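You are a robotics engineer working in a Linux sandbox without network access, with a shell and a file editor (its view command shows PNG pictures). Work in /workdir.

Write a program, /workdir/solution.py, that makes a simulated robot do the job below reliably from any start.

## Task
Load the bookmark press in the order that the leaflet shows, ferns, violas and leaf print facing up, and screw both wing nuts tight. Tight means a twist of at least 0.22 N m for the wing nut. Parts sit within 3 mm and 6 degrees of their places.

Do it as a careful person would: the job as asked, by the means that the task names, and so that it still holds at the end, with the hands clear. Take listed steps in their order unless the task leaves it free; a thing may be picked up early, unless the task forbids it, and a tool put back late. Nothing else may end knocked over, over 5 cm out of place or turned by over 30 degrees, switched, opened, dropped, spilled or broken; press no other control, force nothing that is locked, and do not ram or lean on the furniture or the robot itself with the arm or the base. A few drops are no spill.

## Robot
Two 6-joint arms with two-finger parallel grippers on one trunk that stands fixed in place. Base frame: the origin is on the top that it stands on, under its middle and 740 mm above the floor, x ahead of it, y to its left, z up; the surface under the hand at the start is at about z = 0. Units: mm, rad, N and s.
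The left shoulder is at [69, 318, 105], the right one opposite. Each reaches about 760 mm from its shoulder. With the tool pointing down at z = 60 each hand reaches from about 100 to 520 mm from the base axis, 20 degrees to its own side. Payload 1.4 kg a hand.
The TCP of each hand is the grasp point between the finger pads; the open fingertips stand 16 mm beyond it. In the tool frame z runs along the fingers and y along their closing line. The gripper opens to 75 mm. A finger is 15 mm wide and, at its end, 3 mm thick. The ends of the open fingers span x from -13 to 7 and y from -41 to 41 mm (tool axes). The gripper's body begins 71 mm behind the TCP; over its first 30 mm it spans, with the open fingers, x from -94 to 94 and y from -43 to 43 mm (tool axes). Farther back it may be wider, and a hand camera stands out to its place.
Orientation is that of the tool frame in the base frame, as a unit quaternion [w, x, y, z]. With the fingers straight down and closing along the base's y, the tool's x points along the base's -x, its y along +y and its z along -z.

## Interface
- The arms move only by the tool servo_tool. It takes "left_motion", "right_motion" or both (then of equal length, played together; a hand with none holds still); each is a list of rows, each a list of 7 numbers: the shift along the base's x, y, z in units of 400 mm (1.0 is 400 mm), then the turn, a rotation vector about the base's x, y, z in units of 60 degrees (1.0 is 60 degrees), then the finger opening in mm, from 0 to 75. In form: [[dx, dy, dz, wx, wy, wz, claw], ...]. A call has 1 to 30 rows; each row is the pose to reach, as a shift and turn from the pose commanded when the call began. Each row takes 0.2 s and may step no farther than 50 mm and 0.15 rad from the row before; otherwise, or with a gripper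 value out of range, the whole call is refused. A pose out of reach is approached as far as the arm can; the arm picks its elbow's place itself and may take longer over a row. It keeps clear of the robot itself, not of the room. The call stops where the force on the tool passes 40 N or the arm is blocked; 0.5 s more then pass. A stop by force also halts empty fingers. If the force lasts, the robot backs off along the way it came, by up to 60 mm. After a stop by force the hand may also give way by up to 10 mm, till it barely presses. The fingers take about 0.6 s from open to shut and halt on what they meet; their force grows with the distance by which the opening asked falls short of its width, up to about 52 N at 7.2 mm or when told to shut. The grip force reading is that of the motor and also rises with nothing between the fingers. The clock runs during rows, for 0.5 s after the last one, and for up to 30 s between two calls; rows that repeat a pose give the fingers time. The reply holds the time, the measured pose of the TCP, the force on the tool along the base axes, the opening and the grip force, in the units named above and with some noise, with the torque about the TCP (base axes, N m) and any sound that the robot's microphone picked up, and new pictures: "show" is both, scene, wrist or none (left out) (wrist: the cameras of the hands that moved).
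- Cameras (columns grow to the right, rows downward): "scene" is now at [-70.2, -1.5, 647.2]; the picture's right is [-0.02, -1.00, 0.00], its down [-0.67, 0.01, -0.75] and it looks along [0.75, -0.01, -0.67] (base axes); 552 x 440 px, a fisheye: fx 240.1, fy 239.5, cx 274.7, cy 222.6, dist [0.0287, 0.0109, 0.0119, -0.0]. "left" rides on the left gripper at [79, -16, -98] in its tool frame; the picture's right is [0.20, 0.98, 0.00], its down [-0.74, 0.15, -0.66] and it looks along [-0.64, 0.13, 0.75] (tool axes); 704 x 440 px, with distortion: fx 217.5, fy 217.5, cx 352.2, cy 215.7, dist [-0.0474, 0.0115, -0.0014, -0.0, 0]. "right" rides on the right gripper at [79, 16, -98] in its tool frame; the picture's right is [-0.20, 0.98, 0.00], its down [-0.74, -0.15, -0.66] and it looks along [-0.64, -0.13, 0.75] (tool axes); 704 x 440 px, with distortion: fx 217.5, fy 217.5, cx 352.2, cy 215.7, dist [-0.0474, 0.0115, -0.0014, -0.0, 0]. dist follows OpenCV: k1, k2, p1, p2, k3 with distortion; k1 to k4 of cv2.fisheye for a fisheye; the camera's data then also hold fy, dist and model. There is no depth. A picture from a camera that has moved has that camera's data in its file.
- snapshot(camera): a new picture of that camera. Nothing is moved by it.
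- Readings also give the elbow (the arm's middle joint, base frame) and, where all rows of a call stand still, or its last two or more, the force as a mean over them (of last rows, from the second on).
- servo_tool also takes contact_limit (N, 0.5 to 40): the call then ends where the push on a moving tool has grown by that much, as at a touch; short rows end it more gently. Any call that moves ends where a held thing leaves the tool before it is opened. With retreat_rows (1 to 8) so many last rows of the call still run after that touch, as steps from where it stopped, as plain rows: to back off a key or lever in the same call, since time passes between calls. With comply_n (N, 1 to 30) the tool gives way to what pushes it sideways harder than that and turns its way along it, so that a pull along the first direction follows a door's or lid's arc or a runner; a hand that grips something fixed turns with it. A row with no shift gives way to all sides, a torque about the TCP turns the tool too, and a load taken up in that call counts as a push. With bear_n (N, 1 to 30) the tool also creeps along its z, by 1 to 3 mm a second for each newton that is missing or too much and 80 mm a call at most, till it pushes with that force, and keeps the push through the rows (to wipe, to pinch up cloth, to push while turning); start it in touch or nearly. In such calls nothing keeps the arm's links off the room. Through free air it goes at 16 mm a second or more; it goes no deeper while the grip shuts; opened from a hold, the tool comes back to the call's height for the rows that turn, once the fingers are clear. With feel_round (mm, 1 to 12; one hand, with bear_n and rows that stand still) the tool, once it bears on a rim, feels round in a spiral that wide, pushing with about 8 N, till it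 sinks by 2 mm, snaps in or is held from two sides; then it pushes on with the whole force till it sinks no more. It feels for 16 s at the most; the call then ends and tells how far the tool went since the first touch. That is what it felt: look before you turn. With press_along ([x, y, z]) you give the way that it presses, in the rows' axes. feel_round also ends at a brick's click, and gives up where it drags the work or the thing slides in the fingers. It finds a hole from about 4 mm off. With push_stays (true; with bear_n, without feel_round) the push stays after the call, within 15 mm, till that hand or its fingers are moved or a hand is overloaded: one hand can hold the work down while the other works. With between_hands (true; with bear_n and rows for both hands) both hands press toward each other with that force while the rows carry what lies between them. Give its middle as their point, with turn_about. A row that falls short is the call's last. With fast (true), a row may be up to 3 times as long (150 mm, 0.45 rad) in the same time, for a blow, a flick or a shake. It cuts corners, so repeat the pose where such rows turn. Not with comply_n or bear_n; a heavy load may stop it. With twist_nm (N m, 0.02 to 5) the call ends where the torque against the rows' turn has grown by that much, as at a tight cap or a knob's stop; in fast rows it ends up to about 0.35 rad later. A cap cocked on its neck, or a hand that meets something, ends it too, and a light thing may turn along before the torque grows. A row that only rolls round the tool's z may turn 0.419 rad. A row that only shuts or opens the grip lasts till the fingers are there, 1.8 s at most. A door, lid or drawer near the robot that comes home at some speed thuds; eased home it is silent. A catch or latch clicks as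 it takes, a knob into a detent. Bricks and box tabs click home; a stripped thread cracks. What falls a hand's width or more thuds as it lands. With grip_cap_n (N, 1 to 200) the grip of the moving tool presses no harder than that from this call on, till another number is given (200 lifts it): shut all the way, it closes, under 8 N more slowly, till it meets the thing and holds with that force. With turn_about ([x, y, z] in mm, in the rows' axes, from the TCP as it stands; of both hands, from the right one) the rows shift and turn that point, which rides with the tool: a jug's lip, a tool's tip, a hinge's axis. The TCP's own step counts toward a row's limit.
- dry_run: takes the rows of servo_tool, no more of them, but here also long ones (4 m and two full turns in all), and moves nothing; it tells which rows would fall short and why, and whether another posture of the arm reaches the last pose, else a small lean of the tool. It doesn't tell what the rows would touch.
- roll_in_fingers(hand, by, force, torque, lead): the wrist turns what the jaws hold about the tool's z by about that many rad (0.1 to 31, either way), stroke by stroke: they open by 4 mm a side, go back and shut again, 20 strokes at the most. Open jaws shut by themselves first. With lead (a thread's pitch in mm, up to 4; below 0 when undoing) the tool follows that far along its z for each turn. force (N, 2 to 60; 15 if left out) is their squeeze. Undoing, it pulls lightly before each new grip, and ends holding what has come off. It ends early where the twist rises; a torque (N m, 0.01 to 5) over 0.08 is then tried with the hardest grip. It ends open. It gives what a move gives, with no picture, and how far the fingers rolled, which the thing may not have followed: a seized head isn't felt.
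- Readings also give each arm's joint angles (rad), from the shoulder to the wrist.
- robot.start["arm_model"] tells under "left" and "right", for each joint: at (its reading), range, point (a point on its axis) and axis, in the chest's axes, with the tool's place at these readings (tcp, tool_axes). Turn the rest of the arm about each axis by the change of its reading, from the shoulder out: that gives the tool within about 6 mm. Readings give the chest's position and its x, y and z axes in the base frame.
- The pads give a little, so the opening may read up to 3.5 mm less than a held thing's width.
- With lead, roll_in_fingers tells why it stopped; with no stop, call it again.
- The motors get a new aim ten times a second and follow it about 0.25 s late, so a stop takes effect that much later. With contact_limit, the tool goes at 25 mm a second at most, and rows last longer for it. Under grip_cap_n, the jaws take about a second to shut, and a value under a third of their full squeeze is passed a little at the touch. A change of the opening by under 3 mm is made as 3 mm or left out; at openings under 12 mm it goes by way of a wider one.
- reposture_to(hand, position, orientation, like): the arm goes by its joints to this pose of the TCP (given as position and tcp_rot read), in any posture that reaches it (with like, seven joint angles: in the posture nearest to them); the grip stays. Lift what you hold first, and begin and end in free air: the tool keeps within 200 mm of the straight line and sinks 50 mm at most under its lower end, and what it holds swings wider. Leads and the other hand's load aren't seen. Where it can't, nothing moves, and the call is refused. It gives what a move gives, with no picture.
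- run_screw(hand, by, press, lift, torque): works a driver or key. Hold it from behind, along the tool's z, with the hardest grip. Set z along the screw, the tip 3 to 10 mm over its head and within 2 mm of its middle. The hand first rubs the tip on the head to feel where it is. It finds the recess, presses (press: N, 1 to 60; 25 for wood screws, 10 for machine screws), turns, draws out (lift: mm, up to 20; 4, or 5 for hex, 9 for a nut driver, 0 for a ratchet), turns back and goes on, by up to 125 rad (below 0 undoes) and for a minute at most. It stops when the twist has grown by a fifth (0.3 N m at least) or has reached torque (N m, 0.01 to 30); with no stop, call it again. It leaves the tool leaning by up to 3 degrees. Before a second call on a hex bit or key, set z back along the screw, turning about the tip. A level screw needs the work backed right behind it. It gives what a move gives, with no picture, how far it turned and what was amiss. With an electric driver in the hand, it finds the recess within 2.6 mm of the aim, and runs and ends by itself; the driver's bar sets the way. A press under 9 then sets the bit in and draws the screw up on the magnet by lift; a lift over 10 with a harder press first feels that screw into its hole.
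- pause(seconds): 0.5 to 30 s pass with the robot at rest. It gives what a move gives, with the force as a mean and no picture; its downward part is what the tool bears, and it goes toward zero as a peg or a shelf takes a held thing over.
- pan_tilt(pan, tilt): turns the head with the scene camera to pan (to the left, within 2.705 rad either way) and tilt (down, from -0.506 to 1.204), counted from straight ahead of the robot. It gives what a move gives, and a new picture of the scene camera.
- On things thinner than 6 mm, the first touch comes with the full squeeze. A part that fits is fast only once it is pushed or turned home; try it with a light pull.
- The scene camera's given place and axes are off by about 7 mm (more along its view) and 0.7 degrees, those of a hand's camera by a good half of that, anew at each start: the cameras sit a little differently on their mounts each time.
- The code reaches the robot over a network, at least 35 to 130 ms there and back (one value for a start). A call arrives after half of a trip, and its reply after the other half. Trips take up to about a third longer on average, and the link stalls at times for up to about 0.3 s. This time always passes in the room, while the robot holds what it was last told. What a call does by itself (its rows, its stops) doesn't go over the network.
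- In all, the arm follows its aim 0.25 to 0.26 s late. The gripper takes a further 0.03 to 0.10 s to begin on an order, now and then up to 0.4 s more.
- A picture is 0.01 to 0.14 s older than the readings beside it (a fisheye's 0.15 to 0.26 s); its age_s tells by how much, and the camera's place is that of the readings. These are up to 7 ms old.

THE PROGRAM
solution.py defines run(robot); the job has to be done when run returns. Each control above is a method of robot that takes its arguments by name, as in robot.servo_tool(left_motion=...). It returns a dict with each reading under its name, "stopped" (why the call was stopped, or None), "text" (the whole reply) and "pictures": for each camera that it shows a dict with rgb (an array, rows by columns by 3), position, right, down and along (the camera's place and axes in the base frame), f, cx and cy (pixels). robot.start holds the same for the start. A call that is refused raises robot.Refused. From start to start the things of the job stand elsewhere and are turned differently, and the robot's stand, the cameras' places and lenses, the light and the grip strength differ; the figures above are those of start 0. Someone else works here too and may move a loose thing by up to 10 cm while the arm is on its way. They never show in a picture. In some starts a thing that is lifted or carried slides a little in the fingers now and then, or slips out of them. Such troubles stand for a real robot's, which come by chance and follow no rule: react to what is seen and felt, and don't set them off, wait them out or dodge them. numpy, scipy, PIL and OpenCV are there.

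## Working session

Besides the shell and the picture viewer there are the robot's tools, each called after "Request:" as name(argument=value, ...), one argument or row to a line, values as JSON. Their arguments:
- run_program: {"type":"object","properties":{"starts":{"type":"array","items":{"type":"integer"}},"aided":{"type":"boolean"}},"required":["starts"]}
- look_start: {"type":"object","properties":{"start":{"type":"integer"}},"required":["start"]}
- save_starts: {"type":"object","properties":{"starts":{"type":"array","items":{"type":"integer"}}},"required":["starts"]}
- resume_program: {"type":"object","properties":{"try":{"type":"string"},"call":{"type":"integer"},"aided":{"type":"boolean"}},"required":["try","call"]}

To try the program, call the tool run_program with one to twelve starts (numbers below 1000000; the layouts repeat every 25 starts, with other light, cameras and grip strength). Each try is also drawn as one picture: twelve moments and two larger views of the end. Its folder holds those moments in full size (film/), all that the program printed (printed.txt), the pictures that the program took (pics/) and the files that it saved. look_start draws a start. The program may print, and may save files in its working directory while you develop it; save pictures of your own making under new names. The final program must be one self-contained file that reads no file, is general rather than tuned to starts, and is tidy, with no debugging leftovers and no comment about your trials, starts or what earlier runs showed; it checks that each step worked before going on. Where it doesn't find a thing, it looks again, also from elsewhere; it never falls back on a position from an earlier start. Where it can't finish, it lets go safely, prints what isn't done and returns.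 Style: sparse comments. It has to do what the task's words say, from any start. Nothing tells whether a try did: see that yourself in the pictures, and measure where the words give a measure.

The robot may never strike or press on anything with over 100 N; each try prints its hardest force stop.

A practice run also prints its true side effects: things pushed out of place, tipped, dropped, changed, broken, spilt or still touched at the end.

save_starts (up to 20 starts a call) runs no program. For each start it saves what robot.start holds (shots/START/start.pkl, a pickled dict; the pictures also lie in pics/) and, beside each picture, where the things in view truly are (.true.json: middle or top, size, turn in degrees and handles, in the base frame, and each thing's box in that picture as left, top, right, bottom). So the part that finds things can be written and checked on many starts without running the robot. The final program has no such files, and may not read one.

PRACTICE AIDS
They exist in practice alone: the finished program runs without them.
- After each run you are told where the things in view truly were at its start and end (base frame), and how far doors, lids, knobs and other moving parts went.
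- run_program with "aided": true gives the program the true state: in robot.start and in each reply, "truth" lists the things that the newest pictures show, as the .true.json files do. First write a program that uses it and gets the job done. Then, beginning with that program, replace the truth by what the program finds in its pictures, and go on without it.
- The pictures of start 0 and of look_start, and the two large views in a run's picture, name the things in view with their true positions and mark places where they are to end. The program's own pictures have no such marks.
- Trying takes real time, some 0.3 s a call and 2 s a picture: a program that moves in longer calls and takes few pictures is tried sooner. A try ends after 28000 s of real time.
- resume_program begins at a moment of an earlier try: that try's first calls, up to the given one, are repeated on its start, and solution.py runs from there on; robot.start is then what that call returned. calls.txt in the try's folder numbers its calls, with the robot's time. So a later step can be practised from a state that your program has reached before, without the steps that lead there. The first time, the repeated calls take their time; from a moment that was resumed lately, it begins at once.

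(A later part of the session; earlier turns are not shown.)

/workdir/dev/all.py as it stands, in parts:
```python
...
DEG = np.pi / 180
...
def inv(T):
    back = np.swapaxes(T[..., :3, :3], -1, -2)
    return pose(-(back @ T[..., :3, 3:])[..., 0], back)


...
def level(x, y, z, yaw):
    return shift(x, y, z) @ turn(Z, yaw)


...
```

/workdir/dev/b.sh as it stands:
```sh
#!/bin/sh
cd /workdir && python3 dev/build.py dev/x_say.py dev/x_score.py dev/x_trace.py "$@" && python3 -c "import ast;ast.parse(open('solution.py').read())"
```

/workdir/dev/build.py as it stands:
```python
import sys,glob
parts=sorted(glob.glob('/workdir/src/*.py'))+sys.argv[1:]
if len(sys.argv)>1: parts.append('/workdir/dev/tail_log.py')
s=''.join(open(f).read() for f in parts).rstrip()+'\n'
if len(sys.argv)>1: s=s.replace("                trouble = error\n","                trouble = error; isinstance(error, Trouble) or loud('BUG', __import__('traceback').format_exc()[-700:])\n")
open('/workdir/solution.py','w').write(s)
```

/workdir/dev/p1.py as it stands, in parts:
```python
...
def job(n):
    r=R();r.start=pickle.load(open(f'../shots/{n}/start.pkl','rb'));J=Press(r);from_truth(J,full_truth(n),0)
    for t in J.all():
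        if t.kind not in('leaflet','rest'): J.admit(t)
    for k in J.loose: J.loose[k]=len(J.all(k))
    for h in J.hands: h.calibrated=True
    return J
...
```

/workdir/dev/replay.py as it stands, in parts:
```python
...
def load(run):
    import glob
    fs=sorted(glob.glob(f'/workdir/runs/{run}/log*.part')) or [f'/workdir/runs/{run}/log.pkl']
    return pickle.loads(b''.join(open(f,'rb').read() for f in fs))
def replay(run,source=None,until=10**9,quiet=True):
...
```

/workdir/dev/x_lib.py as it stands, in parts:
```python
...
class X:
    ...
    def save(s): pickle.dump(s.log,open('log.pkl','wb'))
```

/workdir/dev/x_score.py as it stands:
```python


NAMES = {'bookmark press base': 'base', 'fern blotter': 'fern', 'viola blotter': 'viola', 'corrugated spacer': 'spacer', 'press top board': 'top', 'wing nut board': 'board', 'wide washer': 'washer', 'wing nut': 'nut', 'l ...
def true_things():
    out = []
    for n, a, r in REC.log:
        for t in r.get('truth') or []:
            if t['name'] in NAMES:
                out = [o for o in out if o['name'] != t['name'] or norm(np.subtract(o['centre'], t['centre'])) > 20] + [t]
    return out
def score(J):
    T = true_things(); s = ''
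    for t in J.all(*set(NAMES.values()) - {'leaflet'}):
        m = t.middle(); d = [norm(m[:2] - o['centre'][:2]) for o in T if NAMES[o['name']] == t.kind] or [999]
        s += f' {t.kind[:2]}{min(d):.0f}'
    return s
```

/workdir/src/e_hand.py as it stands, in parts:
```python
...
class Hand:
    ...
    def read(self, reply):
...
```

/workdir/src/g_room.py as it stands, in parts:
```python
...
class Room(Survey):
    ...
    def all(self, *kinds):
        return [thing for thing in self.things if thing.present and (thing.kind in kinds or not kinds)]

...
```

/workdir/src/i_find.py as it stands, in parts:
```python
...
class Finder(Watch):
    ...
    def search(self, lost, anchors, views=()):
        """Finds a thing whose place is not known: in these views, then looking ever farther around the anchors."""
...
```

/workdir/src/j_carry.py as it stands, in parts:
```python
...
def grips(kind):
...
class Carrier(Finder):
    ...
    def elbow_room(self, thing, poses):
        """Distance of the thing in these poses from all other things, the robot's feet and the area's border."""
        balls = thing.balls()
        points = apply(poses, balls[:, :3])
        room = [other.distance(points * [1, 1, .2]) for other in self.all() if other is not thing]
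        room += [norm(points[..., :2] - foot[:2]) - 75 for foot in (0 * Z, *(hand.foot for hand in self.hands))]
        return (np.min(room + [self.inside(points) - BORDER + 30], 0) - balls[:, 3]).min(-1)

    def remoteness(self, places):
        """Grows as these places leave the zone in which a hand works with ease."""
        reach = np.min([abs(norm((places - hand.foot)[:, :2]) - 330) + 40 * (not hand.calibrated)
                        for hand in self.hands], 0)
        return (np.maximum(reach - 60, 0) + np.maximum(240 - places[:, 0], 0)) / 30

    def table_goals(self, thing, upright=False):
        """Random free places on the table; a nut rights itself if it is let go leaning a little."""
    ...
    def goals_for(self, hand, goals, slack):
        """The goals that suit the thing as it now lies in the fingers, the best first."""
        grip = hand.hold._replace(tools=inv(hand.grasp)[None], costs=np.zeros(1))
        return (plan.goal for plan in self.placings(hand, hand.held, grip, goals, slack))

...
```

View /workdir/a.png

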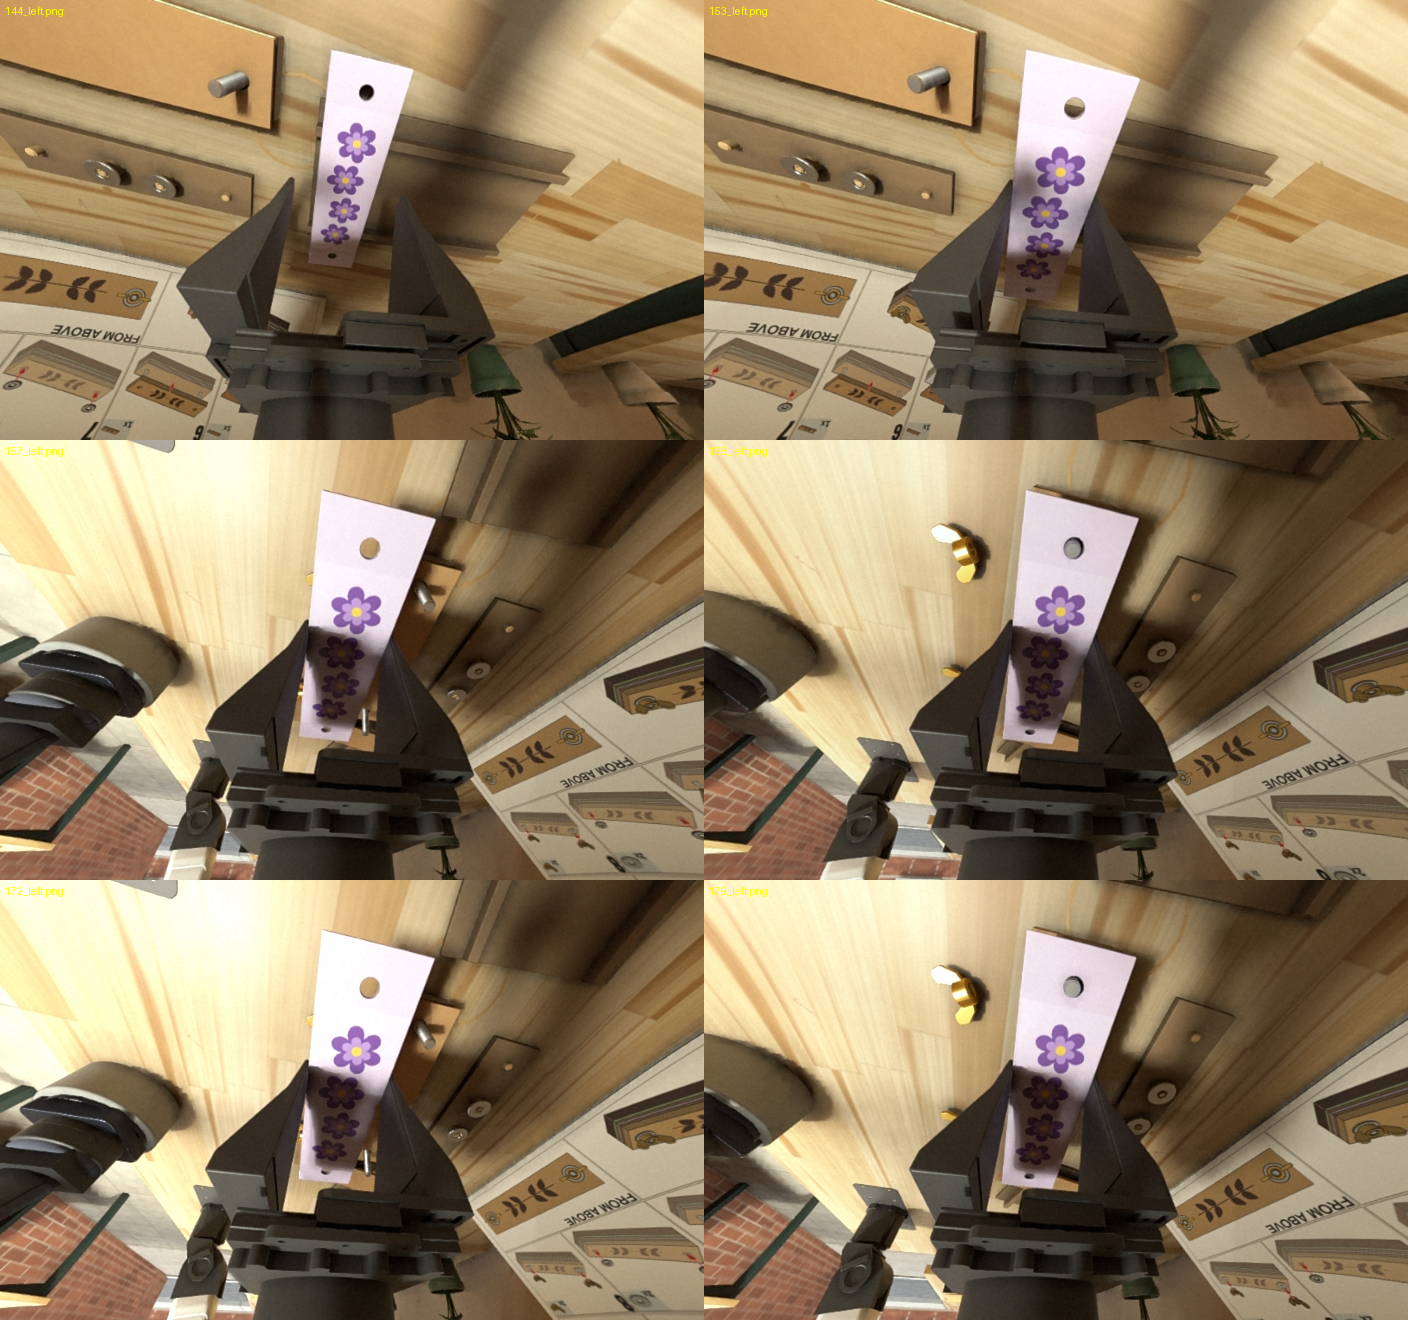

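```bash
cd /workdir && cp solution.py /tmp/clean_v1.py && python3 - <<'EOF'
from PIL import Image, ImageDraw
import glob
fs=[f'runs/055_start301/pics/{k}_left.png' for k in (168,179,196,213,226,243)]
W=Image.new('RGB',(1500,1500))
for k,f in enumerate(fs):
    im=Image.open(f).convert('RGB').crop((270,30,460,315)).resize((500,750),Image.BICUBIC); ImageDraw.Draw(im).text((5,5),f[-12:],fill='red'); W.paste(im,(500*(k%3),750*(k//3)))
W.save('a.png')
EOF
dev/b.sh; cat dev/x_trace.py; cat dev/rd.py
```

```text
VERBOSE = False
def hook(cls, name, after=None, before=None):
    f = getattr(cls, name)
    def g(s, *a, **k):
        if before: before(s, *a, **k)
        r = f(s, *a, **k)
        if after: after(s, r, *a, **k)
        return r
    setattr(cls, name, g)
def note(*a):
    import io, contextlib
    b = io.StringIO()
    with contextlib.redirect_stdout(b): say(*a)
    NOTES.setdefault('lines', []).append(b.getvalue().rstrip())
    with open('trace.txt', 'a') as f: f.write(b.getvalue())
    if VERBOSE: print(b.getvalue().rstrip())
def loud(*a):
    note(*a)
    if not VERBOSE: say(*a)
_tinit = Trouble.__init__
def _ti(s, *a):
    _tinit(s, *a); import sys
    f = sys._getframe(1); names = []
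    while f and len(names) < 5:
        if f.f_code.co_name not in ('g', '<genexpr>', '<lambda>'): names.append(f.f_code.co_name)
        f = f.f_back
    (note if 'view_of' in names or 'tour' in names or 'uncover' in names else loud)('TROUBLE', *a, '/'.join(names))
Trouble.__init__ = _ti
def _keep(s, *a, **k):
    global J
    J = s
def _fit(v, t):
    f = v.fits.get(t); return 'none' if f is None else f'{f.score:.2f}/{f.share:.2f}/{v.astray.get(t, -1) if v.sightings else -1:.1f}'
hook(Finder, 'explore', lambda s, r: note('explored', len(s.overviews), score(s)), _keep)
hook(Finder, 'search', lambda s, r, lost, *a: note('found', lost.kind, r.middle()), lambda s, lost, *a: (note if lost.kind == 'nut' and not s.all('rest') else loud)('search', lost.kind))
hook(Finder, 'take_stock', lambda s, r: (note('stock', len(s.views), score(s)), [note('nut', n.pose[2, :3] * 57.3, apply(n.pose, 5 * Z), sum(n in v.sightings for v in s.views)) for n in s.all('nut')], NOTES.update(stock=[(t.kind, t.pose, t.spread) for t in s.all()], errors=[h.errors for h in s.hands])))
hook(Watch, 'tour', lambda s, r, h, *a: note('tour', h.name, h.calibrated, h.errors[:6] / DEG, h.errors[6:9]))
hook(Finder, 'recognise', lambda s, r, v, t: note('  see', t.kind, bool(r), _fit(v, t), '' if r is None or r is t else 'renewed ' + _fit(v, r), '%.2f' % evidence([v], 'nut', t.pose[None], NUT_BODY).mean() if t.kind == 'nut' else '%.2f' % washer_merit([v], t.pose[None])[0] if t.kind == 'washer' else ''))
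hook(Carrier, 'pick_up', lambda s, r, p: note('picked', r, p.hand.gap), lambda s, p: note('pick', p.thing.kind, p.grip.width, p.hand.name, p.cost, p.thing.middle(), tilt_of(p.thing.pose @ p.tool) / DEG, '->', p.goal[:3, 3], tilt_of(p.goal @ p.tool) / DEG))
_inspect = Carrier.inspect
def _ins(s, h):
    g = h.grasp; v = _inspect(s, h); note('  held', v.held.score, log6(inv(g) @ h.grasp) * D6, h.gap, h.force); return v
Carrier.inspect = _ins
hook(Hand, 'creep', lambda s, r, T, *a, **k: note('  creep', r, (s.tool() - T)[2, 3]))
hook(Carrier, 'set_down', lambda s, r, h, g: note('set down', r.kind, r.pose[2, :3] * 57.3, (r.pose - g)[:3, 3]))
hook(Carrier, 'drag', lambda s, r, t: loud('drag', t.kind, r))
hook(Press, 'move_press', lambda s, r, *a: loud('moved press', log6(inv(s.origin) @ s.base.pose) * D6))
hook(Press, 'thread_on', lambda s, r, *a: note('threaded', log6(inv(s.base.pose) @ r.tool() @ r.grasp) * D6))
hook(Press, 'drop_on', lambda s, r, *a: note('dropped', log6(inv(s.base.pose) @ [t for t in s.things if t.kind != 'base'][-1].pose) * D6))
hook(Press, 'find_nut', lambda s, r, v, side, *a: note('  nut', r, s.nuts[side][0], wrap(s.nuts[side][1] - s._was[1]) / DEG, _fit(v, s.base), log6(inv([t for t in s.things if t.kind == 'base'][-2].pose) @ s.base.pose)[[0, 1, 5]] * D6[[0, 1, 5]], _nut_truth()), lambda s, v, side, *a: setattr(s, '_was', s.nuts[side]))
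def _nut_truth():
    return ' '.join(f"T{t['foot_top_z'][0]:.0f}/{t['tilt']}/{t['yaw']:.0f}" for t in (REC.truth or []) if t['name'] == 'wing nut' and t['centre'][2] > 40 or 'base' in t['name'])
def _st0(s, h, *a): s._n = len(s.idle_twists[h]); s._l = len(REC.log)
def _st1(s, r, h, side, tools, width, force, limit=None):
    F = max(x[2][h.name + '_ft_force'][2] for x in REC.log[s._l:])
    (loud if limit == TIGHT else note)('stroke', r, len(tools), 'gap', REC.log[s._l][2][h.name + '_finger_gap'], 'F', F, *[round(t * 100) for t in s.idle_twists[h][s._n:]])
hook(Press, 'stroke', _st1, _st0)
hook(Hand, 'look', lambda s, r: setattr(r, 'call', len(REC.log) - 1))
from replay import *
log,notes=load(sys.argv[1])
for i in range(int(sys.argv[2]),min(len(log),int(sys.argv[3])+1)):
    n,a,r=log[i]
    if n=='servo_tool' and 'text' in r:
        h='left' if 'left_motion' in a else 'right'
        print(i,len(a[h+'_motion']),r[h+'_position'],r[h+'_ft_force'],r[h+'_wrist_torque'][2],r[h+'_finger_gap'],r[h+'_grasp_force'],(r['stopped'] or '')[:70],*[f"{t['name'][-4:]}{t['centre']}{t['yaw']}/{t['tilt']}" for t in r.get('truth') or [] if any(k in t['name'] for k in sys.argv[4:]) and 'board' not in t['name'][-5:] and np.hypot(*np.subtract(t['centre'],r[h+'_position'])[:2])<110])
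    else: print(i,n)
```

View /workdir/a.png

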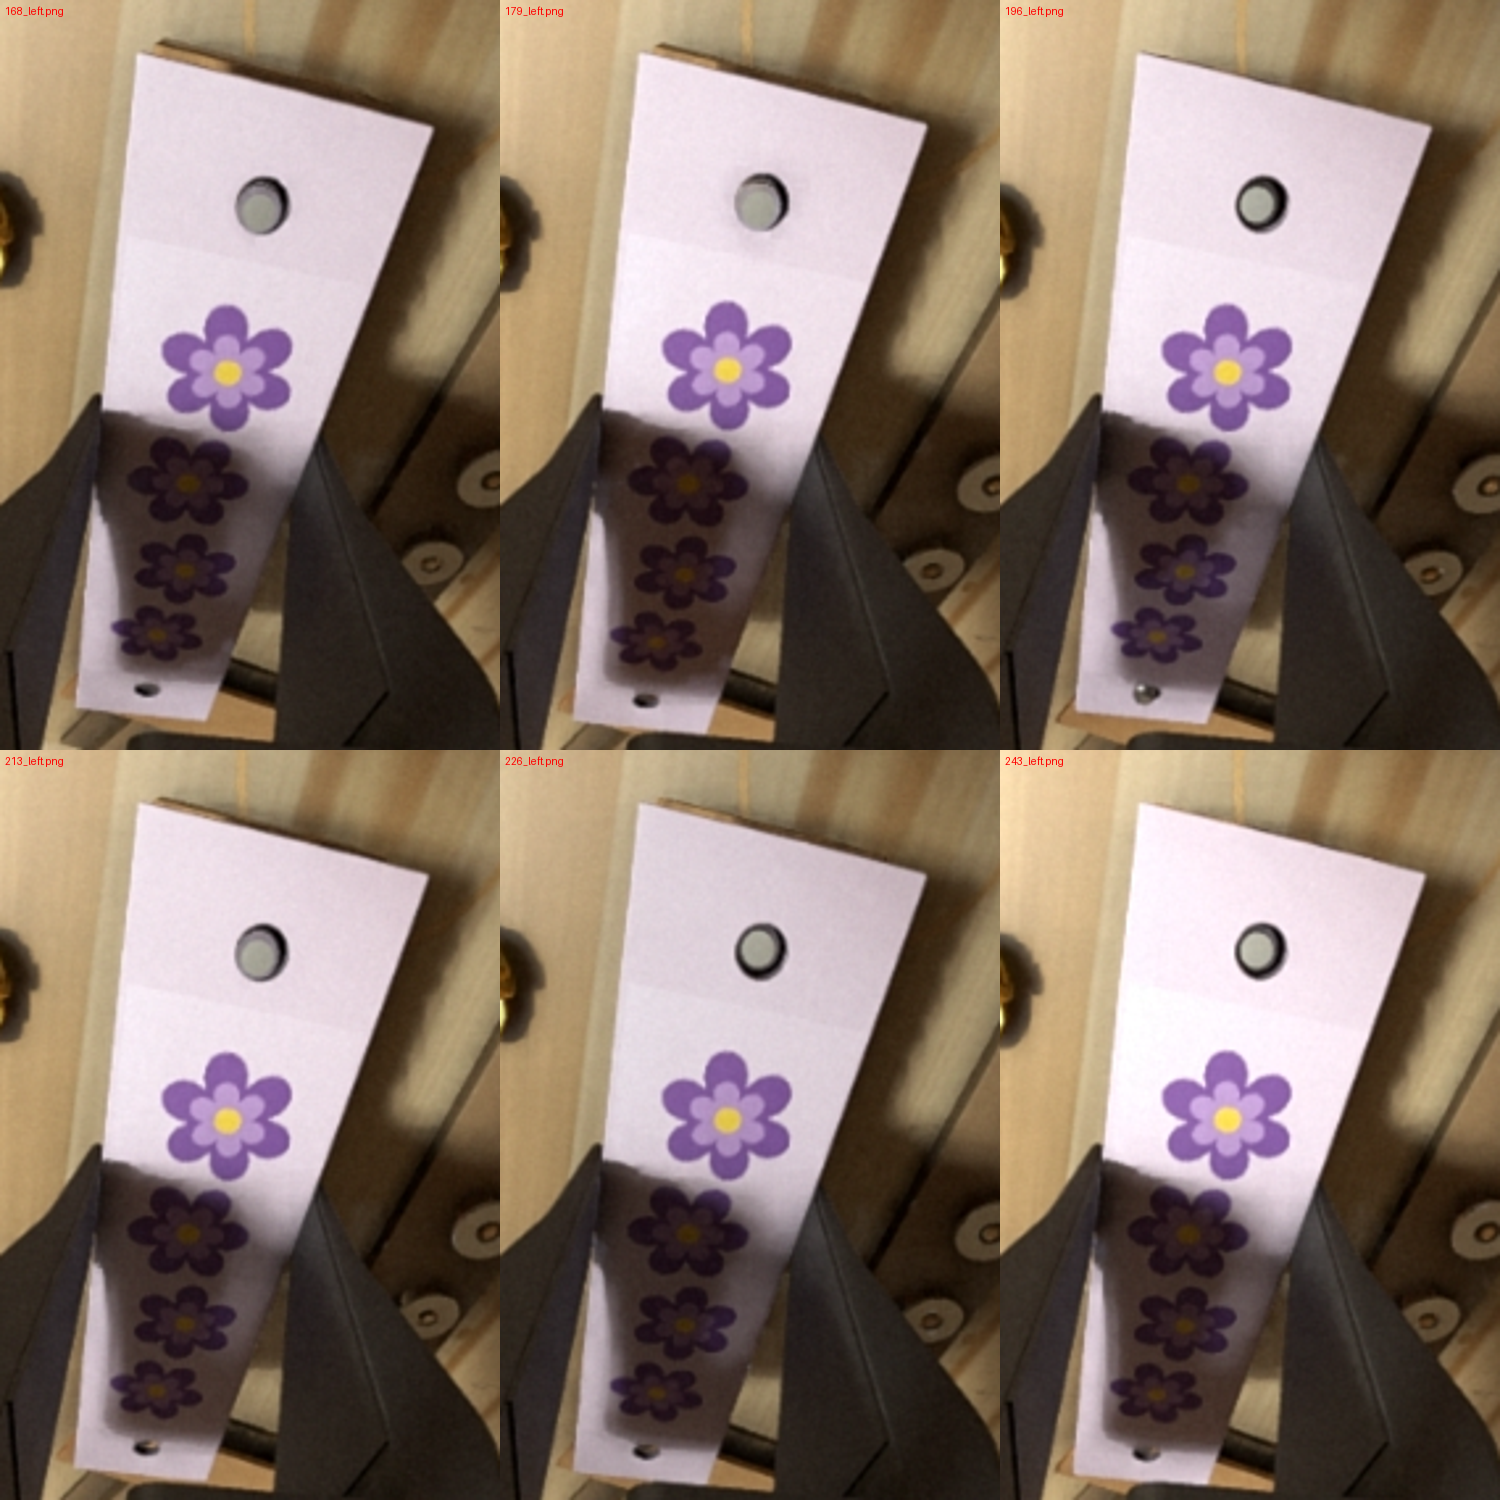

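Request:
run_program(
  starts=[301],
  aided=true,
)

```text
start 301: the program ran to its end; ended at 1241 s after 756 calls; force stops 0; side effects: none; picture: runs/056_start301/film.png
truly, at the start (base frame, mm): bookmark press base middle [277.0, 88.0, 29.0], turned -87.0 degrees; fern blotter middle [329.0, 334.0, 18.0], turned 7.0 degrees; corrugated spacer middle [353.0, -92.0, 18.0], turned -18.0 degrees; viola blotter middle [340.0, 255.0, 18.0], turned 7.0 degrees; corrugated spacer middle [319.0, 413.0, 18.0], turned 7.0 degrees; press top board middle [394.0, -236.0, 9.0], turned -134.0 degrees; wide washer middle [380.0, 101.0, 19.0], turned -89.0 degrees; wide washer middle [381.0, 57.0, 19.0], turned -89.0 degrees; wing nut middle [205.0, 136.0, 9.0], turned -60.0 degrees; wing nut middle [199.0, -1.0, 9.0], turned -70.0 degrees; blotter rest middle [329.0, 334.0, 8.0], turned -83.0 degrees; press board rest middle [341.0, -130.0, 8.0], turned -108.0 degrees; wing nut board middle [381.0, 79.0, 10.0], turned -89.0 degrees; leaflet middle [624.0, 72.0, 133.0], turned -94.0 degrees; yard pilea middle [677.0, -495.0, 98.0], turned -162.0 degrees
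truly, at the end (base frame, mm): bookmark press base middle [282.0, 80.0, 29.0], turned -87.0 degrees; fern blotter middle [282.0, 79.0, 20.0], turned -87.0 degrees; corrugated spacer middle [282.0, 81.0, 32.0], turned -87.0 degrees; viola blotter middle [281.0, 80.0, 28.0], turned -87.0 degrees; corrugated spacer middle [281.0, 80.0, 24.0], turned -87.0 degrees; press top board middle [282.0, 81.0, 40.0], turned -87.0 degrees; wide washer middle [278.0, 163.0, 47.0], turned -142.0 degrees; wide washer middle [286.0, -1.0, 47.0], turned -160.0 degrees; wing nut middle [278.0, 162.0, 58.0], turned 110.0 degrees; wing nut middle [286.0, -2.0, 58.0], turned 88.0 degrees; press board rest middle [341.0, -130.0, 8.0], turned -108.0 degrees; wing nut board middle [381.0, 79.0, 10.0], turned -89.0 degrees; leaflet middle [624.0, 72.0, 133.0], turned -94.0 degrees; yard pilea middle [677.0, -495.0, 98.0], turned -162.0 degrees; blotter rest middle [329.0, 334.0, 8.0], turned -83.0 degrees
#186 search top
#289 search nut
#511 stroke True 18 gap 2.50 F 30.20 6 22 19 26 30 28 35 32 30 32 37 36
#534 search nut
#753 stroke True 18 gap 2.40 F 31.40 15 26 35 39 32 37 36
The press is loaded and both wing nuts are tight.
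cpu 96 MB 620
```

```bash
cd /workdir && grep -n -A14 "pick viola" runs/056_start301/trace.txt | cut -c1-200; python3 - <<'EOF'
import glob,re,numpy as np
out={}
for f in sorted(glob.glob('runs/05[1236]_*/trace.txt')):
    kind=None;n=0
    for l in open(f):
        m=re.search(r'pick (\w+)',l)
        if m: kind=m.group(1); n=-1
        if 'creep' in l: n+=1
        if 'threaded' in l:
            v=[float(x) for x in re.findall(r'-?\d+\.\d*',l)]
            z=v[2]-{'top':12,'washer':2,'nut':0}.get(kind,4)-58
            out.setdefault(kind,[]).append(f'{z:.1f}'+('' if n==1 else f'x{n}'))
for k,v in out.items(): print(k,' '.join(v))
EOF
```

```text
45:#114 pick viola 49.60 left 3.01 [345.8 259.5 18.6] 0.18 -> [285.5 92.0 62.0] 0.00
46-#117   see viola True 0.93/1.00/0.7  
47-#122   creep 0.89 -0.07
48-#125   held 0.76 [0.1 -0.2 -0.1 0.4 -0.3 0.2] 49.80 [0.5 0.3 -1.6]
49-#125 picked True 49.80
50-#128   held 0.78 [0.3 -0.2 0.2 -0.1 0.3 0.0] 49.80 [1.4 -0.1 0.3]
51-#128   see base True 0.64/0.48/1.5  
52-#132   creep 0.19 2.96
53-#134   held 0.83 [-0.1 0.0 -0.2 -0.2 0.7 0.0] 49.80 [-1.0 0.0 -0.6]
54-#134 threaded [-0.6 -0.1 56.9 -1.0 -0.6 179.9]
55-#139   see viola True 0.75/1.00/1.0  
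56-#139 dropped [0.3 0.6 30.2 -0.3 0.4 179.9]
57-#139 pick spacer 49.60 left 4.74 [360.0 -87.8 17.7] 6.04 -> [286.2 91.6 62.0] 6.00
58-#142   see spacer True 0.83/1.00/1.5  
59-#147   creep 0.30 -0.13
fern -5.7 -6.7 -6.6 -5.7 -5.5 -6.1 -5.3 -5.8 -6.7 -7.1 -5.0 -6.6 -5.8 -5.6 -6.7 -3.8
spacer -5.3 -5.5 -5.9 -6.2x2 -5.5 -6.4x2 -6.6 -5.8 -7.0 -6.1 -4.9 -4.2 -7.7 -7.5 -5.9 -4.7 -5.9 -8.1 -6.5 -6.6x4 -6.2 -6.1 -7.1 -7.4 -7.3 -6.5x2 -5.5 -6.2 -5.6 -6.5 -5.2x2 -6.4
viola -4.6 -5.0 -6.8 -5.3 -6.7 -6.5 -6.9 -4.4 -6.8x2 -5.7 -6.7 -8.6 -5.6 -5.0 -5.4 -5.1
top -6.4 -4.8 -5.5 -5.9 -4.9x2 -4.5 -5.6 -5.6 -4.6 -6.9x3 -6.9x2 -6.5 -5.7 -4.9 -4.8 -7.8
washer -4.9x2 -4.9 -4.5 -5.2 -5.4x2 -5.6 -6.5x2 -6.1 -6.5 -4.3 -5.1 -6.2 -5.7 -3.7 -4.2x2 -5.6 -3.7 -5.0 -5.2 -4.4 -5.9 -5.3 -7.1 -5.5 -5.2 -5.0 -4.4 -4.5 -4.3 -6.9x2 -5.7 -5.3
nut -3.4 -3.5 -2.8 -5.0 -1.9 -2.4 -3.0 -4.3 -3.4 -3.7x2 -2.4 -2.3 -3.8 -2.9 -2.7 -2.5 -3.0 -1.8 -2.6 -2.7 -4.3 -2.0 -2.0 -3.2 -2.8 -3.3 -3.7 -2.7 -3.0 -3.3 -3.0 -3.0 -3.6 -3.1 -2.9
```

```bash
cd /workdir && cat dev/replay.py | head -40; cd dev && python3 - <<'EOF'
import glob,re,numpy as np
from replay import *
for f in sorted(glob.glob('../runs/05[1236]_*/trace.txt')):
    kind=None;L=open(f).read().split('\n');cases=[];cur=[]
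    for i,l in enumerate(L):
        m=re.search(r'pick (\w+)',l)
        if m: kind=m.group(1); cur=[]
        if 'creep' in l and 'held' in L[i+1]: cur.append((l,L[i+1]))
        if 'threaded' in l and len(cur)>2: cases.append((kind,cur[1:]))
    if not cases: continue
    log,notes=load(f.split('/')[2])
    for kind,cur in cases:
        print(f.split('/')[2],kind)
        for a,b in cur:
            c=int(b.split()[0][1:]); r=log[c-1][2]
            T=[t for t in r.get('truth') or [] if t['centre'][2]>46 and any(k in t['name'] for k in (kind,))]
            print('   ',a[5:].strip(),b[5:].strip(),[(t['foot_top_z'],t['tilt']) for t in T])
EOF
```

```text
"""replay(run, source): runs the program offline on the logged replies; returns its globals and the frames of the traceback"""
import pickle,cv2,sys,os,traceback,numpy as np,io,contextlib
class End(BaseException): pass
class Replay:
    class Refused(Exception): pass
    def __init__(s,log,until): s.log=log;s.i=0;s.start=log[0][2];s.until=until
    def __getattr__(s,name):
        def call(**a):
            s.i+=1
            if s.i>=min(len(s.log),s.until) or s.log[s.i][0]!=name: raise End(f'{s.i} {name}')
            if name=='servo_tool':
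                k=[k for k in a if 'motion' in k][0];b=s.log[s.i][1].get(k)
                if b is None or abs(np.array(a[k][-1])-b[-1])[:6].max()>s.tol: raise End(f'{s.i} differs')
            if 'refused' in s.log[s.i][2]: raise s.Refused(s.log[s.i][2]['refused'])
            return s.log[s.i][2]
        return call
    tol=.01
def load(run):
    import glob
    fs=sorted(glob.glob(f'/workdir/runs/{run}/log*.part')) or [f'/workdir/runs/{run}/log.pkl']
    return pickle.loads(b''.join(open(f,'rb').read() for f in fs))
def replay(run,source=None,until=10**9,quiet=True):
    log,notes=load(run)
    for n,a,r in log:
        for p in r['pictures'].values(): p['rgb']=cv2.imdecode(p['rgb'],1)
    src=open(source).read() if source else notes['source'];G={'__name__':'sol'};open('/workdir/dev/_sol.py','w').write(src);exec(compile(src,'/workdir/dev/_sol.py','exec'),G)
    rec=G['REC']=G['Recorder'](Replay(log,until));rec.keep=lambda n,a,r:(setattr(rec,'truth',r.get('truth') or rec.truth),rec.log.append((n,a,r)));F={}
    try:
        with contextlib.redirect_stdout(io.StringIO() if quiet else sys.stdout): G['_run'](rec)
    except BaseException as e:
        print('ended:',repr(e));tb=e.__traceback__
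        while tb: F[tb.tb_frame.f_code.co_name]=dict(tb.tb_frame.f_locals);tb=tb.tb_next
    G['log']=log
    return G,F
051_start216 washer
    creep 0.37 3.10 held 0.69 [-0.1 -0.0 -0.1 -0.6 -0.7 0.0] 21.70 [1.0 0.3 5.0] [([57.0, 60.0], 1)]
    creep 0.08 2.60 held 0.62 [-0.2 -0.1 0.0 -0.1 0.2 -0.0] 21.70 [0.2 1.5 1.1] [([52.0, 56.0], 2)]
051_start218 spacer
    creep 0.96 -0.16 held 0.46 [-0.2 1.2 2.0 0.6 1.4 -0.9] 49.50 [0.1 0.6 0.7] [([53.0, 58.0], 1)]
    creep 0.40 2.36 held 0.42 [0.0 0.0 0.0 0.0 0.0 0.0] 49.50 [-0.4 -0.5 0.4] [([51.0, 56.0], 1)]
051_start220 spacer
    creep 0.56 1.79 held 0.65 [0.1 0.0 -0.8 -0.0 -2.4 0.0] 49.60 [0.1 1.0 1.4] [([49.0, 61.0], 2)]
    creep 0.42 2.72 held 0.62 [-0.1 -0.0 -0.6 -0.0 -1.4 0.1] 49.60 [2.0 0.0 0.7] [([49.0, 58.0], 1)]
051_start220 washer
    creep 0.46 1.80 held 0.66 [0.0 0.2 0.1 -0.3 -0.1 -0.0] 21.80 [0.3 0.5 1.4] [([56.0, 59.0], 1)]
    creep 0.57 0.00 held 0.63 [-0.1 0.2 0.1 -1.2 -0.0 0.0] 21.80 [-0.8 0.3 0.3] [([52.0, 55.0], 1)]
051_start223 washer
    creep 0.22 2.94 held 0.69 [0.1 -0.3 -0.0 3.6 0.8 0.0] 22.00 [0.9 -0.5 4.2] [([55.0, 61.0], 8)]
    creep 0.45 3.24 held 0.58 [-0.4 -0.3 -0.0 -0.6 -0.6 -0.0] 22.00 [0.5 0.1 0.5] [([52.0, 55.0], 3)]
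051_start223 nut
    creep 0.95 1.64 held 0.67 [-0.0 0.0 -0.1 0.4 0.3 -0.5] 38.90 [2.0 -0.5 3.4] [([58.0, 79.0], 1), ([48.0, 68.0], 0)]
    creep 0.46 4.21 held 0.64 [0.1 -0.5 -1.2 0.7 0.2 -0.5] 38.90 [-0.1 0.6 3.1] [([55.0, 76.0], 0), ([48.0, 68.0], 0)]
051_start224 top
    creep 0.74 -0.22 held 0.77 [0.0 -0.0 -0.1 0.2 0.1 0.1] 49.50 [0.7 0.3 0.0] [([53.0, 67.0], 1)]
    creep 0.54 1.64 held 0.78 [0.0 0.0 -0.1 0.7 0.2 0.1] 49.50 [0.6 -0.2 -0.9] [([51.0, 66.0], 1)]
052_start211 washer
    creep 0.11 2.37 held 0.63 [0.3 0.2 -0.1 -0.4 2.3 0.0] 21.80 [1.8 0.0 0.4] [([56.0, 59.0], 1)]
    creep 0.19 3.27 held 0.67 [0.5 0.2 -0.1 -1.0 2.7 -0.0] 21.80 [1.3 -0.7 1.1] [([54.0, 56.0], 0)]
052_start220 viola
    creep 0.71 0.27 held 0.87 [0.2 0.0 0.3 0.1 0.3 -0.0] 49.90 [-0.2 1.5 2.6] [([56.0, 61.0], 0)]
    creep 0.41 2.49 held 0.80 [0.1 0.0 0.1 -0.2 0.0 0.0] 49.90 [-1.0 0.0 -0.3] [([51.0, 56.0], 0)]
052_start223 spacer
    creep 0.51 3.07 held 0.65 [-0.5 -0.8 1.7 1.9 -2.2 -0.7] 49.70 [-1.0 -0.6 0.3] [([49.0, 62.0], 3)]
    creep 0.56 1.94 held 0.62 [-0.3 -0.6 1.4 1.6 -0.9 -0.4] 49.70 [-0.4 0.3 2.6] [([55.0, 63.0], 2)]
    creep 0.47 1.28 held 0.65 [-0.1 -0.0 0.2 0.2 -2.1 0.1] 49.70 [0.3 -1.3 0.5] [([48.0, 61.0], 3)]
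    creep 0.51 1.23 held 0.57 [0.1 0.0 -0.1 -0.1 0.2 0.1] 49.70 [0.0 0.7 0.5] [([51.0, 56.0], 0)]
052_start223 top
    creep 0.39 2.31 held 0.79 [0.5 0.1 0.7 0.0 1.3 -0.0] 49.70 [0.2 0.4 0.3] [([51.0, 69.0], 1)]
    creep 0.49 1.56 held 0.80 [0.2 -0.1 0.3 0.0 3.0 0.0] 49.70 [1.2 -0.5 -0.7] [([49.0, 71.0], 3)]
    creep 0.84 1.21 held 0.78 [-0.0 0.0 -0.1 0.1 0.0 0.1] 49.70 [0.4 -0.4 0.6] [([51.0, 64.0], 1)]
053_start202 top
    creep 0.94 0.71 held 0.73 [0.0 -0.0 -0.0 -0.0 0.2 -0.0] 49.80 [-1.3 0.5 7.8] [([57.0, 70.0], 1)]
    creep 0.50 2.67 held 0.74 [0.1 -0.0 -0.1 -0.1 -0.1 -0.0] 49.80 [-1.1 0.9 0.0] [([50.0, 63.0], 1)]
053_start206 spacer
    creep 0.67 -0.15 held 0.70 [-0.0 -0.1 0.2 0.1 0.8 0.1] 49.50 [0.3 -0.3 1.9] [([54.0, 61.0], 1)]
    creep 0.57 2.36 held 0.65 [-0.1 -0.0 0.2 -0.2 -0.1 0.1] 49.50 [0.0 -0.5 0.2] [([51.0, 56.0], 0)]
053_start220 washer
    creep 0.40 3.16 held 0.60 [-0.3 0.7 0.1 -3.8 -1.0 -0.0] 21.80 [-0.4 0.5 4.0] [([56.0, 59.0], 3)]
    creep 0.39 3.17 held 0.54 [-0.6 0.7 -0.1 -3.3 -0.7 -0.0] 21.80 [1.4 -0.2 -0.9] [([51.0, 54.0], 3)]
056_start301 spacer
    creep 0.98 0.69 held 0.67 [-0.2 -0.1 0.7 0.7 -1.5 0.0] 49.80 [0.3 0.0 0.6] [([52.0, 61.0], 1)]
    creep 0.57 1.18 held 0.63 [0.1 -0.0 0.1 -0.0 -0.2 -0.0] 49.60 [0.5 1.2 0.3] [([51.0, 58.0], 1)]
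```

```bash
cd /workdir/dev && cat > /tmp/q.py <<'EOF'
import sys; sys.path.insert(0,'/workdir/dev')
from replay import *
G,F=replay('056_start301',until=131)
globals().update({k:v for k,v in G.items() if not k.startswith('__')})
J=F['run']['press'] if 'press' in F.get('run',{}) else G['J']
h=[h for h in J.hands if h.held][0]
for _ in range(4):
    g=J.table_goals(h.held)
    print(len(g.poses), np.round(g.poses[:12,:2,3]).tolist(), [len(list(J.goals_for(h,g,s*DEG))) for s in (2,12)])
x, y, yaw = J.random.uniform((100, -600, -np.pi), (560, 600, np.pi), (12000, 3)).T
P=level(x,y,4.3,yaw); room=J.elbow_room(h.held,P)
print((room>14).sum(),(room>5).sum())
hard=np.maximum(40 - room, 0) / 10 + J.remoteness(P[:, :3, 3])
print(np.sort(hard)[[0,100,900,2000]], np.sort(hard[room>14])[:10])
import matplotlib; matplotlib.use('Agg')
EOF
python3 /tmp/q.py 2>&1 | tail -12
```

```text
ended: End('31 differs')
Traceback (most recent call last):
  File "/tmp/q.py", line 6, in <module>
    h=[h for h in J.hands if h.held][0]
      ~~~~~~~~~~~~~~~~~~~~~~~~~~~~~~^^^
IndexError: list index out of range
```

```bash
cd /workdir/dev && cat lib.py | head -60; sed -n 1,30p p1.py
```

```text
import glob,pickle,sys,time,json
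exec(compile(''.join(open(f).read() for f in sorted(glob.glob('/workdir/src/*.py'))),'/workdir/dev/all.py','exec'))
open('/workdir/dev/all.py','w').write(''.join(open(f).read() for f in sorted(glob.glob('/workdir/src/*.py'))))
np.set_printoptions(precision=2,suppress=True,linewidth=170)
D6=np.array([1,1,1,57.3,57.3,57.3])
def load(run):
    fs=sorted(glob.glob(f'/workdir/runs/{run}/log*.part'),key=lambda f:(len(f),f)) or [f'/workdir/runs/{run}/log.pkl']
    return pickle.loads(b''.join(open(f,'rb').read() for f in fs))
def picture(log,i,c=None):
    p=log[i][2]['pictures'];p=p[c] if c else list(p.values())[0];return dict(p,rgb=cv2.imdecode(p['rgb'],1))
def wrist(log,notes,i):
    _,camera,tool,gap,name=[v for v in notes['views'] if v[0]==i][0]
    v=View(picture(log,i),camera);v.tool=tool;v.truth=log[i][2].get('truth');v.call=i;v.name=name
    for hull in gripper_hulls(gap): v.hide(tool,hull)
    return v
class Fake:
    def __init__(s,log): s.start=log[0][2]
def cal(n):
    d=pickle.load(open(f'/workdir/dev/cal{n}.pkl','rb'));vs=[]
    for x in d['views']:
        v=View(x['lens'],x['camera']);v.tool=x['tool'];v.open=(x['open']>.5).astype(np.uint8);vs.append(v)
    return d['truth'],d['things'],vs
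def zoom(v,T,size,px=300,lines=(),gain=None):
    "virtual pinhole camera aimed at T's origin, covering size mm"
    c=v.camera[:3,3];z=unit(T[:3,3]-c);d=norm(T[:3,3]-c);x=unit(np.cross(z,Z)) if abs(z[2])<.99 else X;y=np.cross(z,x)
    g=(np.arange(px)-px/2+.5)*size/px;P=T[:3,3]+g[None,:,None]*x+g[:,None,None]*y
    w=v.project(np.eye(4),P.reshape(-1,3)).reshape(px,px,2).astype(np.float32)
    im=cv2.remap(v.rgb(0),w,None,cv2.INTER_CUBIC);im=(im*(gain or 235/np.percentile(im,99.5))).clip(0,255).astype(np.uint8)[...,::-1].copy()
    for L in lines:
        p=apply(T,L)-c;uv=np.c_[p@x,p@y]/(p@z)[:,None]*d*px/size+px/2-.5
        if len(L)>30:
            for q in uv: cv2.circle(im,tuple(q.round().astype(int)),1,(0,255,0),-1)
        else: cv2.polylines(im,[(uv*16).astype(np.int32)],False,(0,255,0),1,cv2.LINE_AA,4)
    return im
def sheet(ims,cols,out='/workdir/a.png'):
    ims=list(ims)
    while len(ims)%cols: ims.append(ims[0]*0)
    cv2.imwrite(out,np.vstack([np.hstack(ims[i:i+cols]) for i in range(0,len(ims),cols)]))
def seen(v,T): return sample(v.open,v.project(T,np.zeros((1,3))))[0]>.99 and (inv(v.camera)@T)[2,3]>20
def wire(lo,hi):
    c=box_corners(lo,hi);return [c[[0,1,3,2,0,4,5,7,6,4]],c[[1,5]],c[[3,7]],c[[2,6]]]
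def rectify(v,T,half,px,gain=None):
    g=(np.arange(px)-px/2+.5)*2*half/px;P=np.stack([*np.meshgrid(g,-g),np.zeros((px,px))],-1)
    im=cv2.remap(v.rgb(0),v.project(T,P.reshape(-1,3)).reshape(px,px,2).astype(np.float32),None,cv2.INTER_CUBIC)
    return (im*(gain or 235/np.percentile(im,99.5))).clip(0,255).astype(np.uint8)[...,::-1].copy()
def revive(run):
    log,notes=load(run);r=Fake(log);r.start=dict(r.start,pictures={c:picture(log,0,c) for c in r.start['pictures']});J=Press(r)
    for h,(e,m) in zip(J.hands,notes['hands']):
        h.errors,h.mount=e,m;h.calibrated=bool(abs(e).max()>1e-3);h.read([x[2] for x in log if 'left_position' in x[2]][-1]);h.aim=h.q.copy()
    for kind,T,present,top in notes['things']:
        t=Thing(kind,T,standing(1,1))
        if kind not in ('leaflet','rest'): J.admit(t)
        if present:
            t.top=top
            if kind=='base': t.boxes=press_boxes(top,{})
            J.add(t)
    return J,log,notes
"offline planning over the layouts with the true places"
from lib import *
exec(open('x_truth.py').read())
class R: pass
def full_truth(n):
    import os
    out={(t['name'],tuple(t['centre'])):t for t in all_truth(n)}
    if os.path.exists(f'truth{n}.json'): return json.load(open(f'truth{n}.json'))
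    return list(out.values())
def job(n):
    r=R();r.start=pickle.load(open(f'../shots/{n}/start.pkl','rb'));J=Press(r);from_truth(J,full_truth(n),0)
    for t in J.all():
        if t.kind not in('leaflet','rest'): J.admit(t)
    for k in J.loose: J.loose[k]=len(J.all(k))
    for h in J.hands: h.calibrated=True
    return J
def describe(p):
    if p.thing.kind in THICKNESS:
        T=p.tool@shift(z=TIP);return f'{p.hand.name[0]}{p.cost:.0f}'+(f'(x{T[0,3]:.0f} z{T[2,3]:.0f} p{abs(T[0,2])*57:.0f} l{abs(T[1,2])*57:.0f})' if p.cost>7.5 else '')
    return f'{p.hand.name[0]}{p.cost:.0f}'+(('H' if p.grip.width<12 else 'W')+f'{tilt_of(p.thing.pose@p.tool)/DEG:.0f}/{tilt_of(p.goal@p.tool)/DEG:.0f}/{np.arccos(p.goal[2,2])/DEG:.0f}' if p.thing.kind=='nut' and p.goal[2,3]<40 else '')
def sim_fetch(J,kind,goals):
    s=''
    for _ in range(5):
        things=J.all(kind)
        d=sorted((p for t in things for p in J.plans(t,goals())),key=lambda p:p.cost)
        if d: d[0].thing.present=False;return s+describe(d[0]),d[0]
        d=sorted(filter(None,(J.detour(t,goals()) for t in things)),key=lambda p:p.cost)
        if d:
            d[0].thing.present=False;J.add(settled(d[0].thing,d[0].goal));s+=describe(d[0])+'>';continue
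        for t in things:
```

```bash
cd /workdir/dev && cat > q6.py <<'EOF'
src=open('p1.py').read(); exec(src[:src.index('def describe')])
for n in range(25):
    J=job(n); t=J.all('viola')
    if not t: print(n,'-'); continue
    t=t[0]; t.present=False
    x, y, yaw = J.random.uniform((100, -600, -np.pi), (560, 600, np.pi), (12000, 3)).T
    P=level(x,y,4.3,yaw); room=J.elbow_room(t,P)
    out=[]
    for h in J.hands:
        g=grips('viola')[0]; h.held,h.hold,h.grasp=t,g,inv(g.tools[np.argmin(g.costs)])
        G=J.table_goals(t); out.append((len(G.poses),len(list(itertools.islice(J.goals_for(h,G,2*DEG),50))))); h.held=None
    print(n,(room>14).sum(),(room>0).sum(),out,end=' | ')
EOF
python3 q6.py
```

```text
0 453 1235 [(493, 0), (435, 0)] | 1 150 514 [(140, 0), (155, 0)] | 2 72 407 [(74, 0), (85, 0)] | 3 115 534 [(151, 0), (130, 0)] | 4 36 231 [(45, 0), (40, 0)] | 5 19 203 [(21, 0), (26, 0)] | 6 167 521 [(147, 0), (159, 0)] | 7 83 377 [(77, 0), (64, 0)] | 8 58 355 [(65, 0), (64, 0)] | 9 21 135 [(19, 0), (21, 0)] | 10 475 878 [(461, 0), (446, 0)] | 11 660 1817 [(673, 0), (617, 0)] | 12 60 452 [(55, 0), (60, 0)] | 13 268 644 [(312, 0), (260, 0)] | 14 204 667 [(198, 0), (195, 0)] | 15 516 1045 [(557, 0), (474, 0)] | 16 364 1164 [(349, 0), (319, 0)] | 17 493 1051 [(574, 0), (480, 0)] | 18 622 1710 [(623, 0), (619, 0)] | 19 215 710 [(251, 0), (207, 0)] | 20 213 693 [(226, 0), (194, 0)] | 21 245 587 [(264, 0), (251, 0)] | 22 84 343 [(75, 0), (79, 0)] | 23 671 1199 [(714, 0), (636, 0)] | 24 118 323 [(121, 0), (106, 0)] | 
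```

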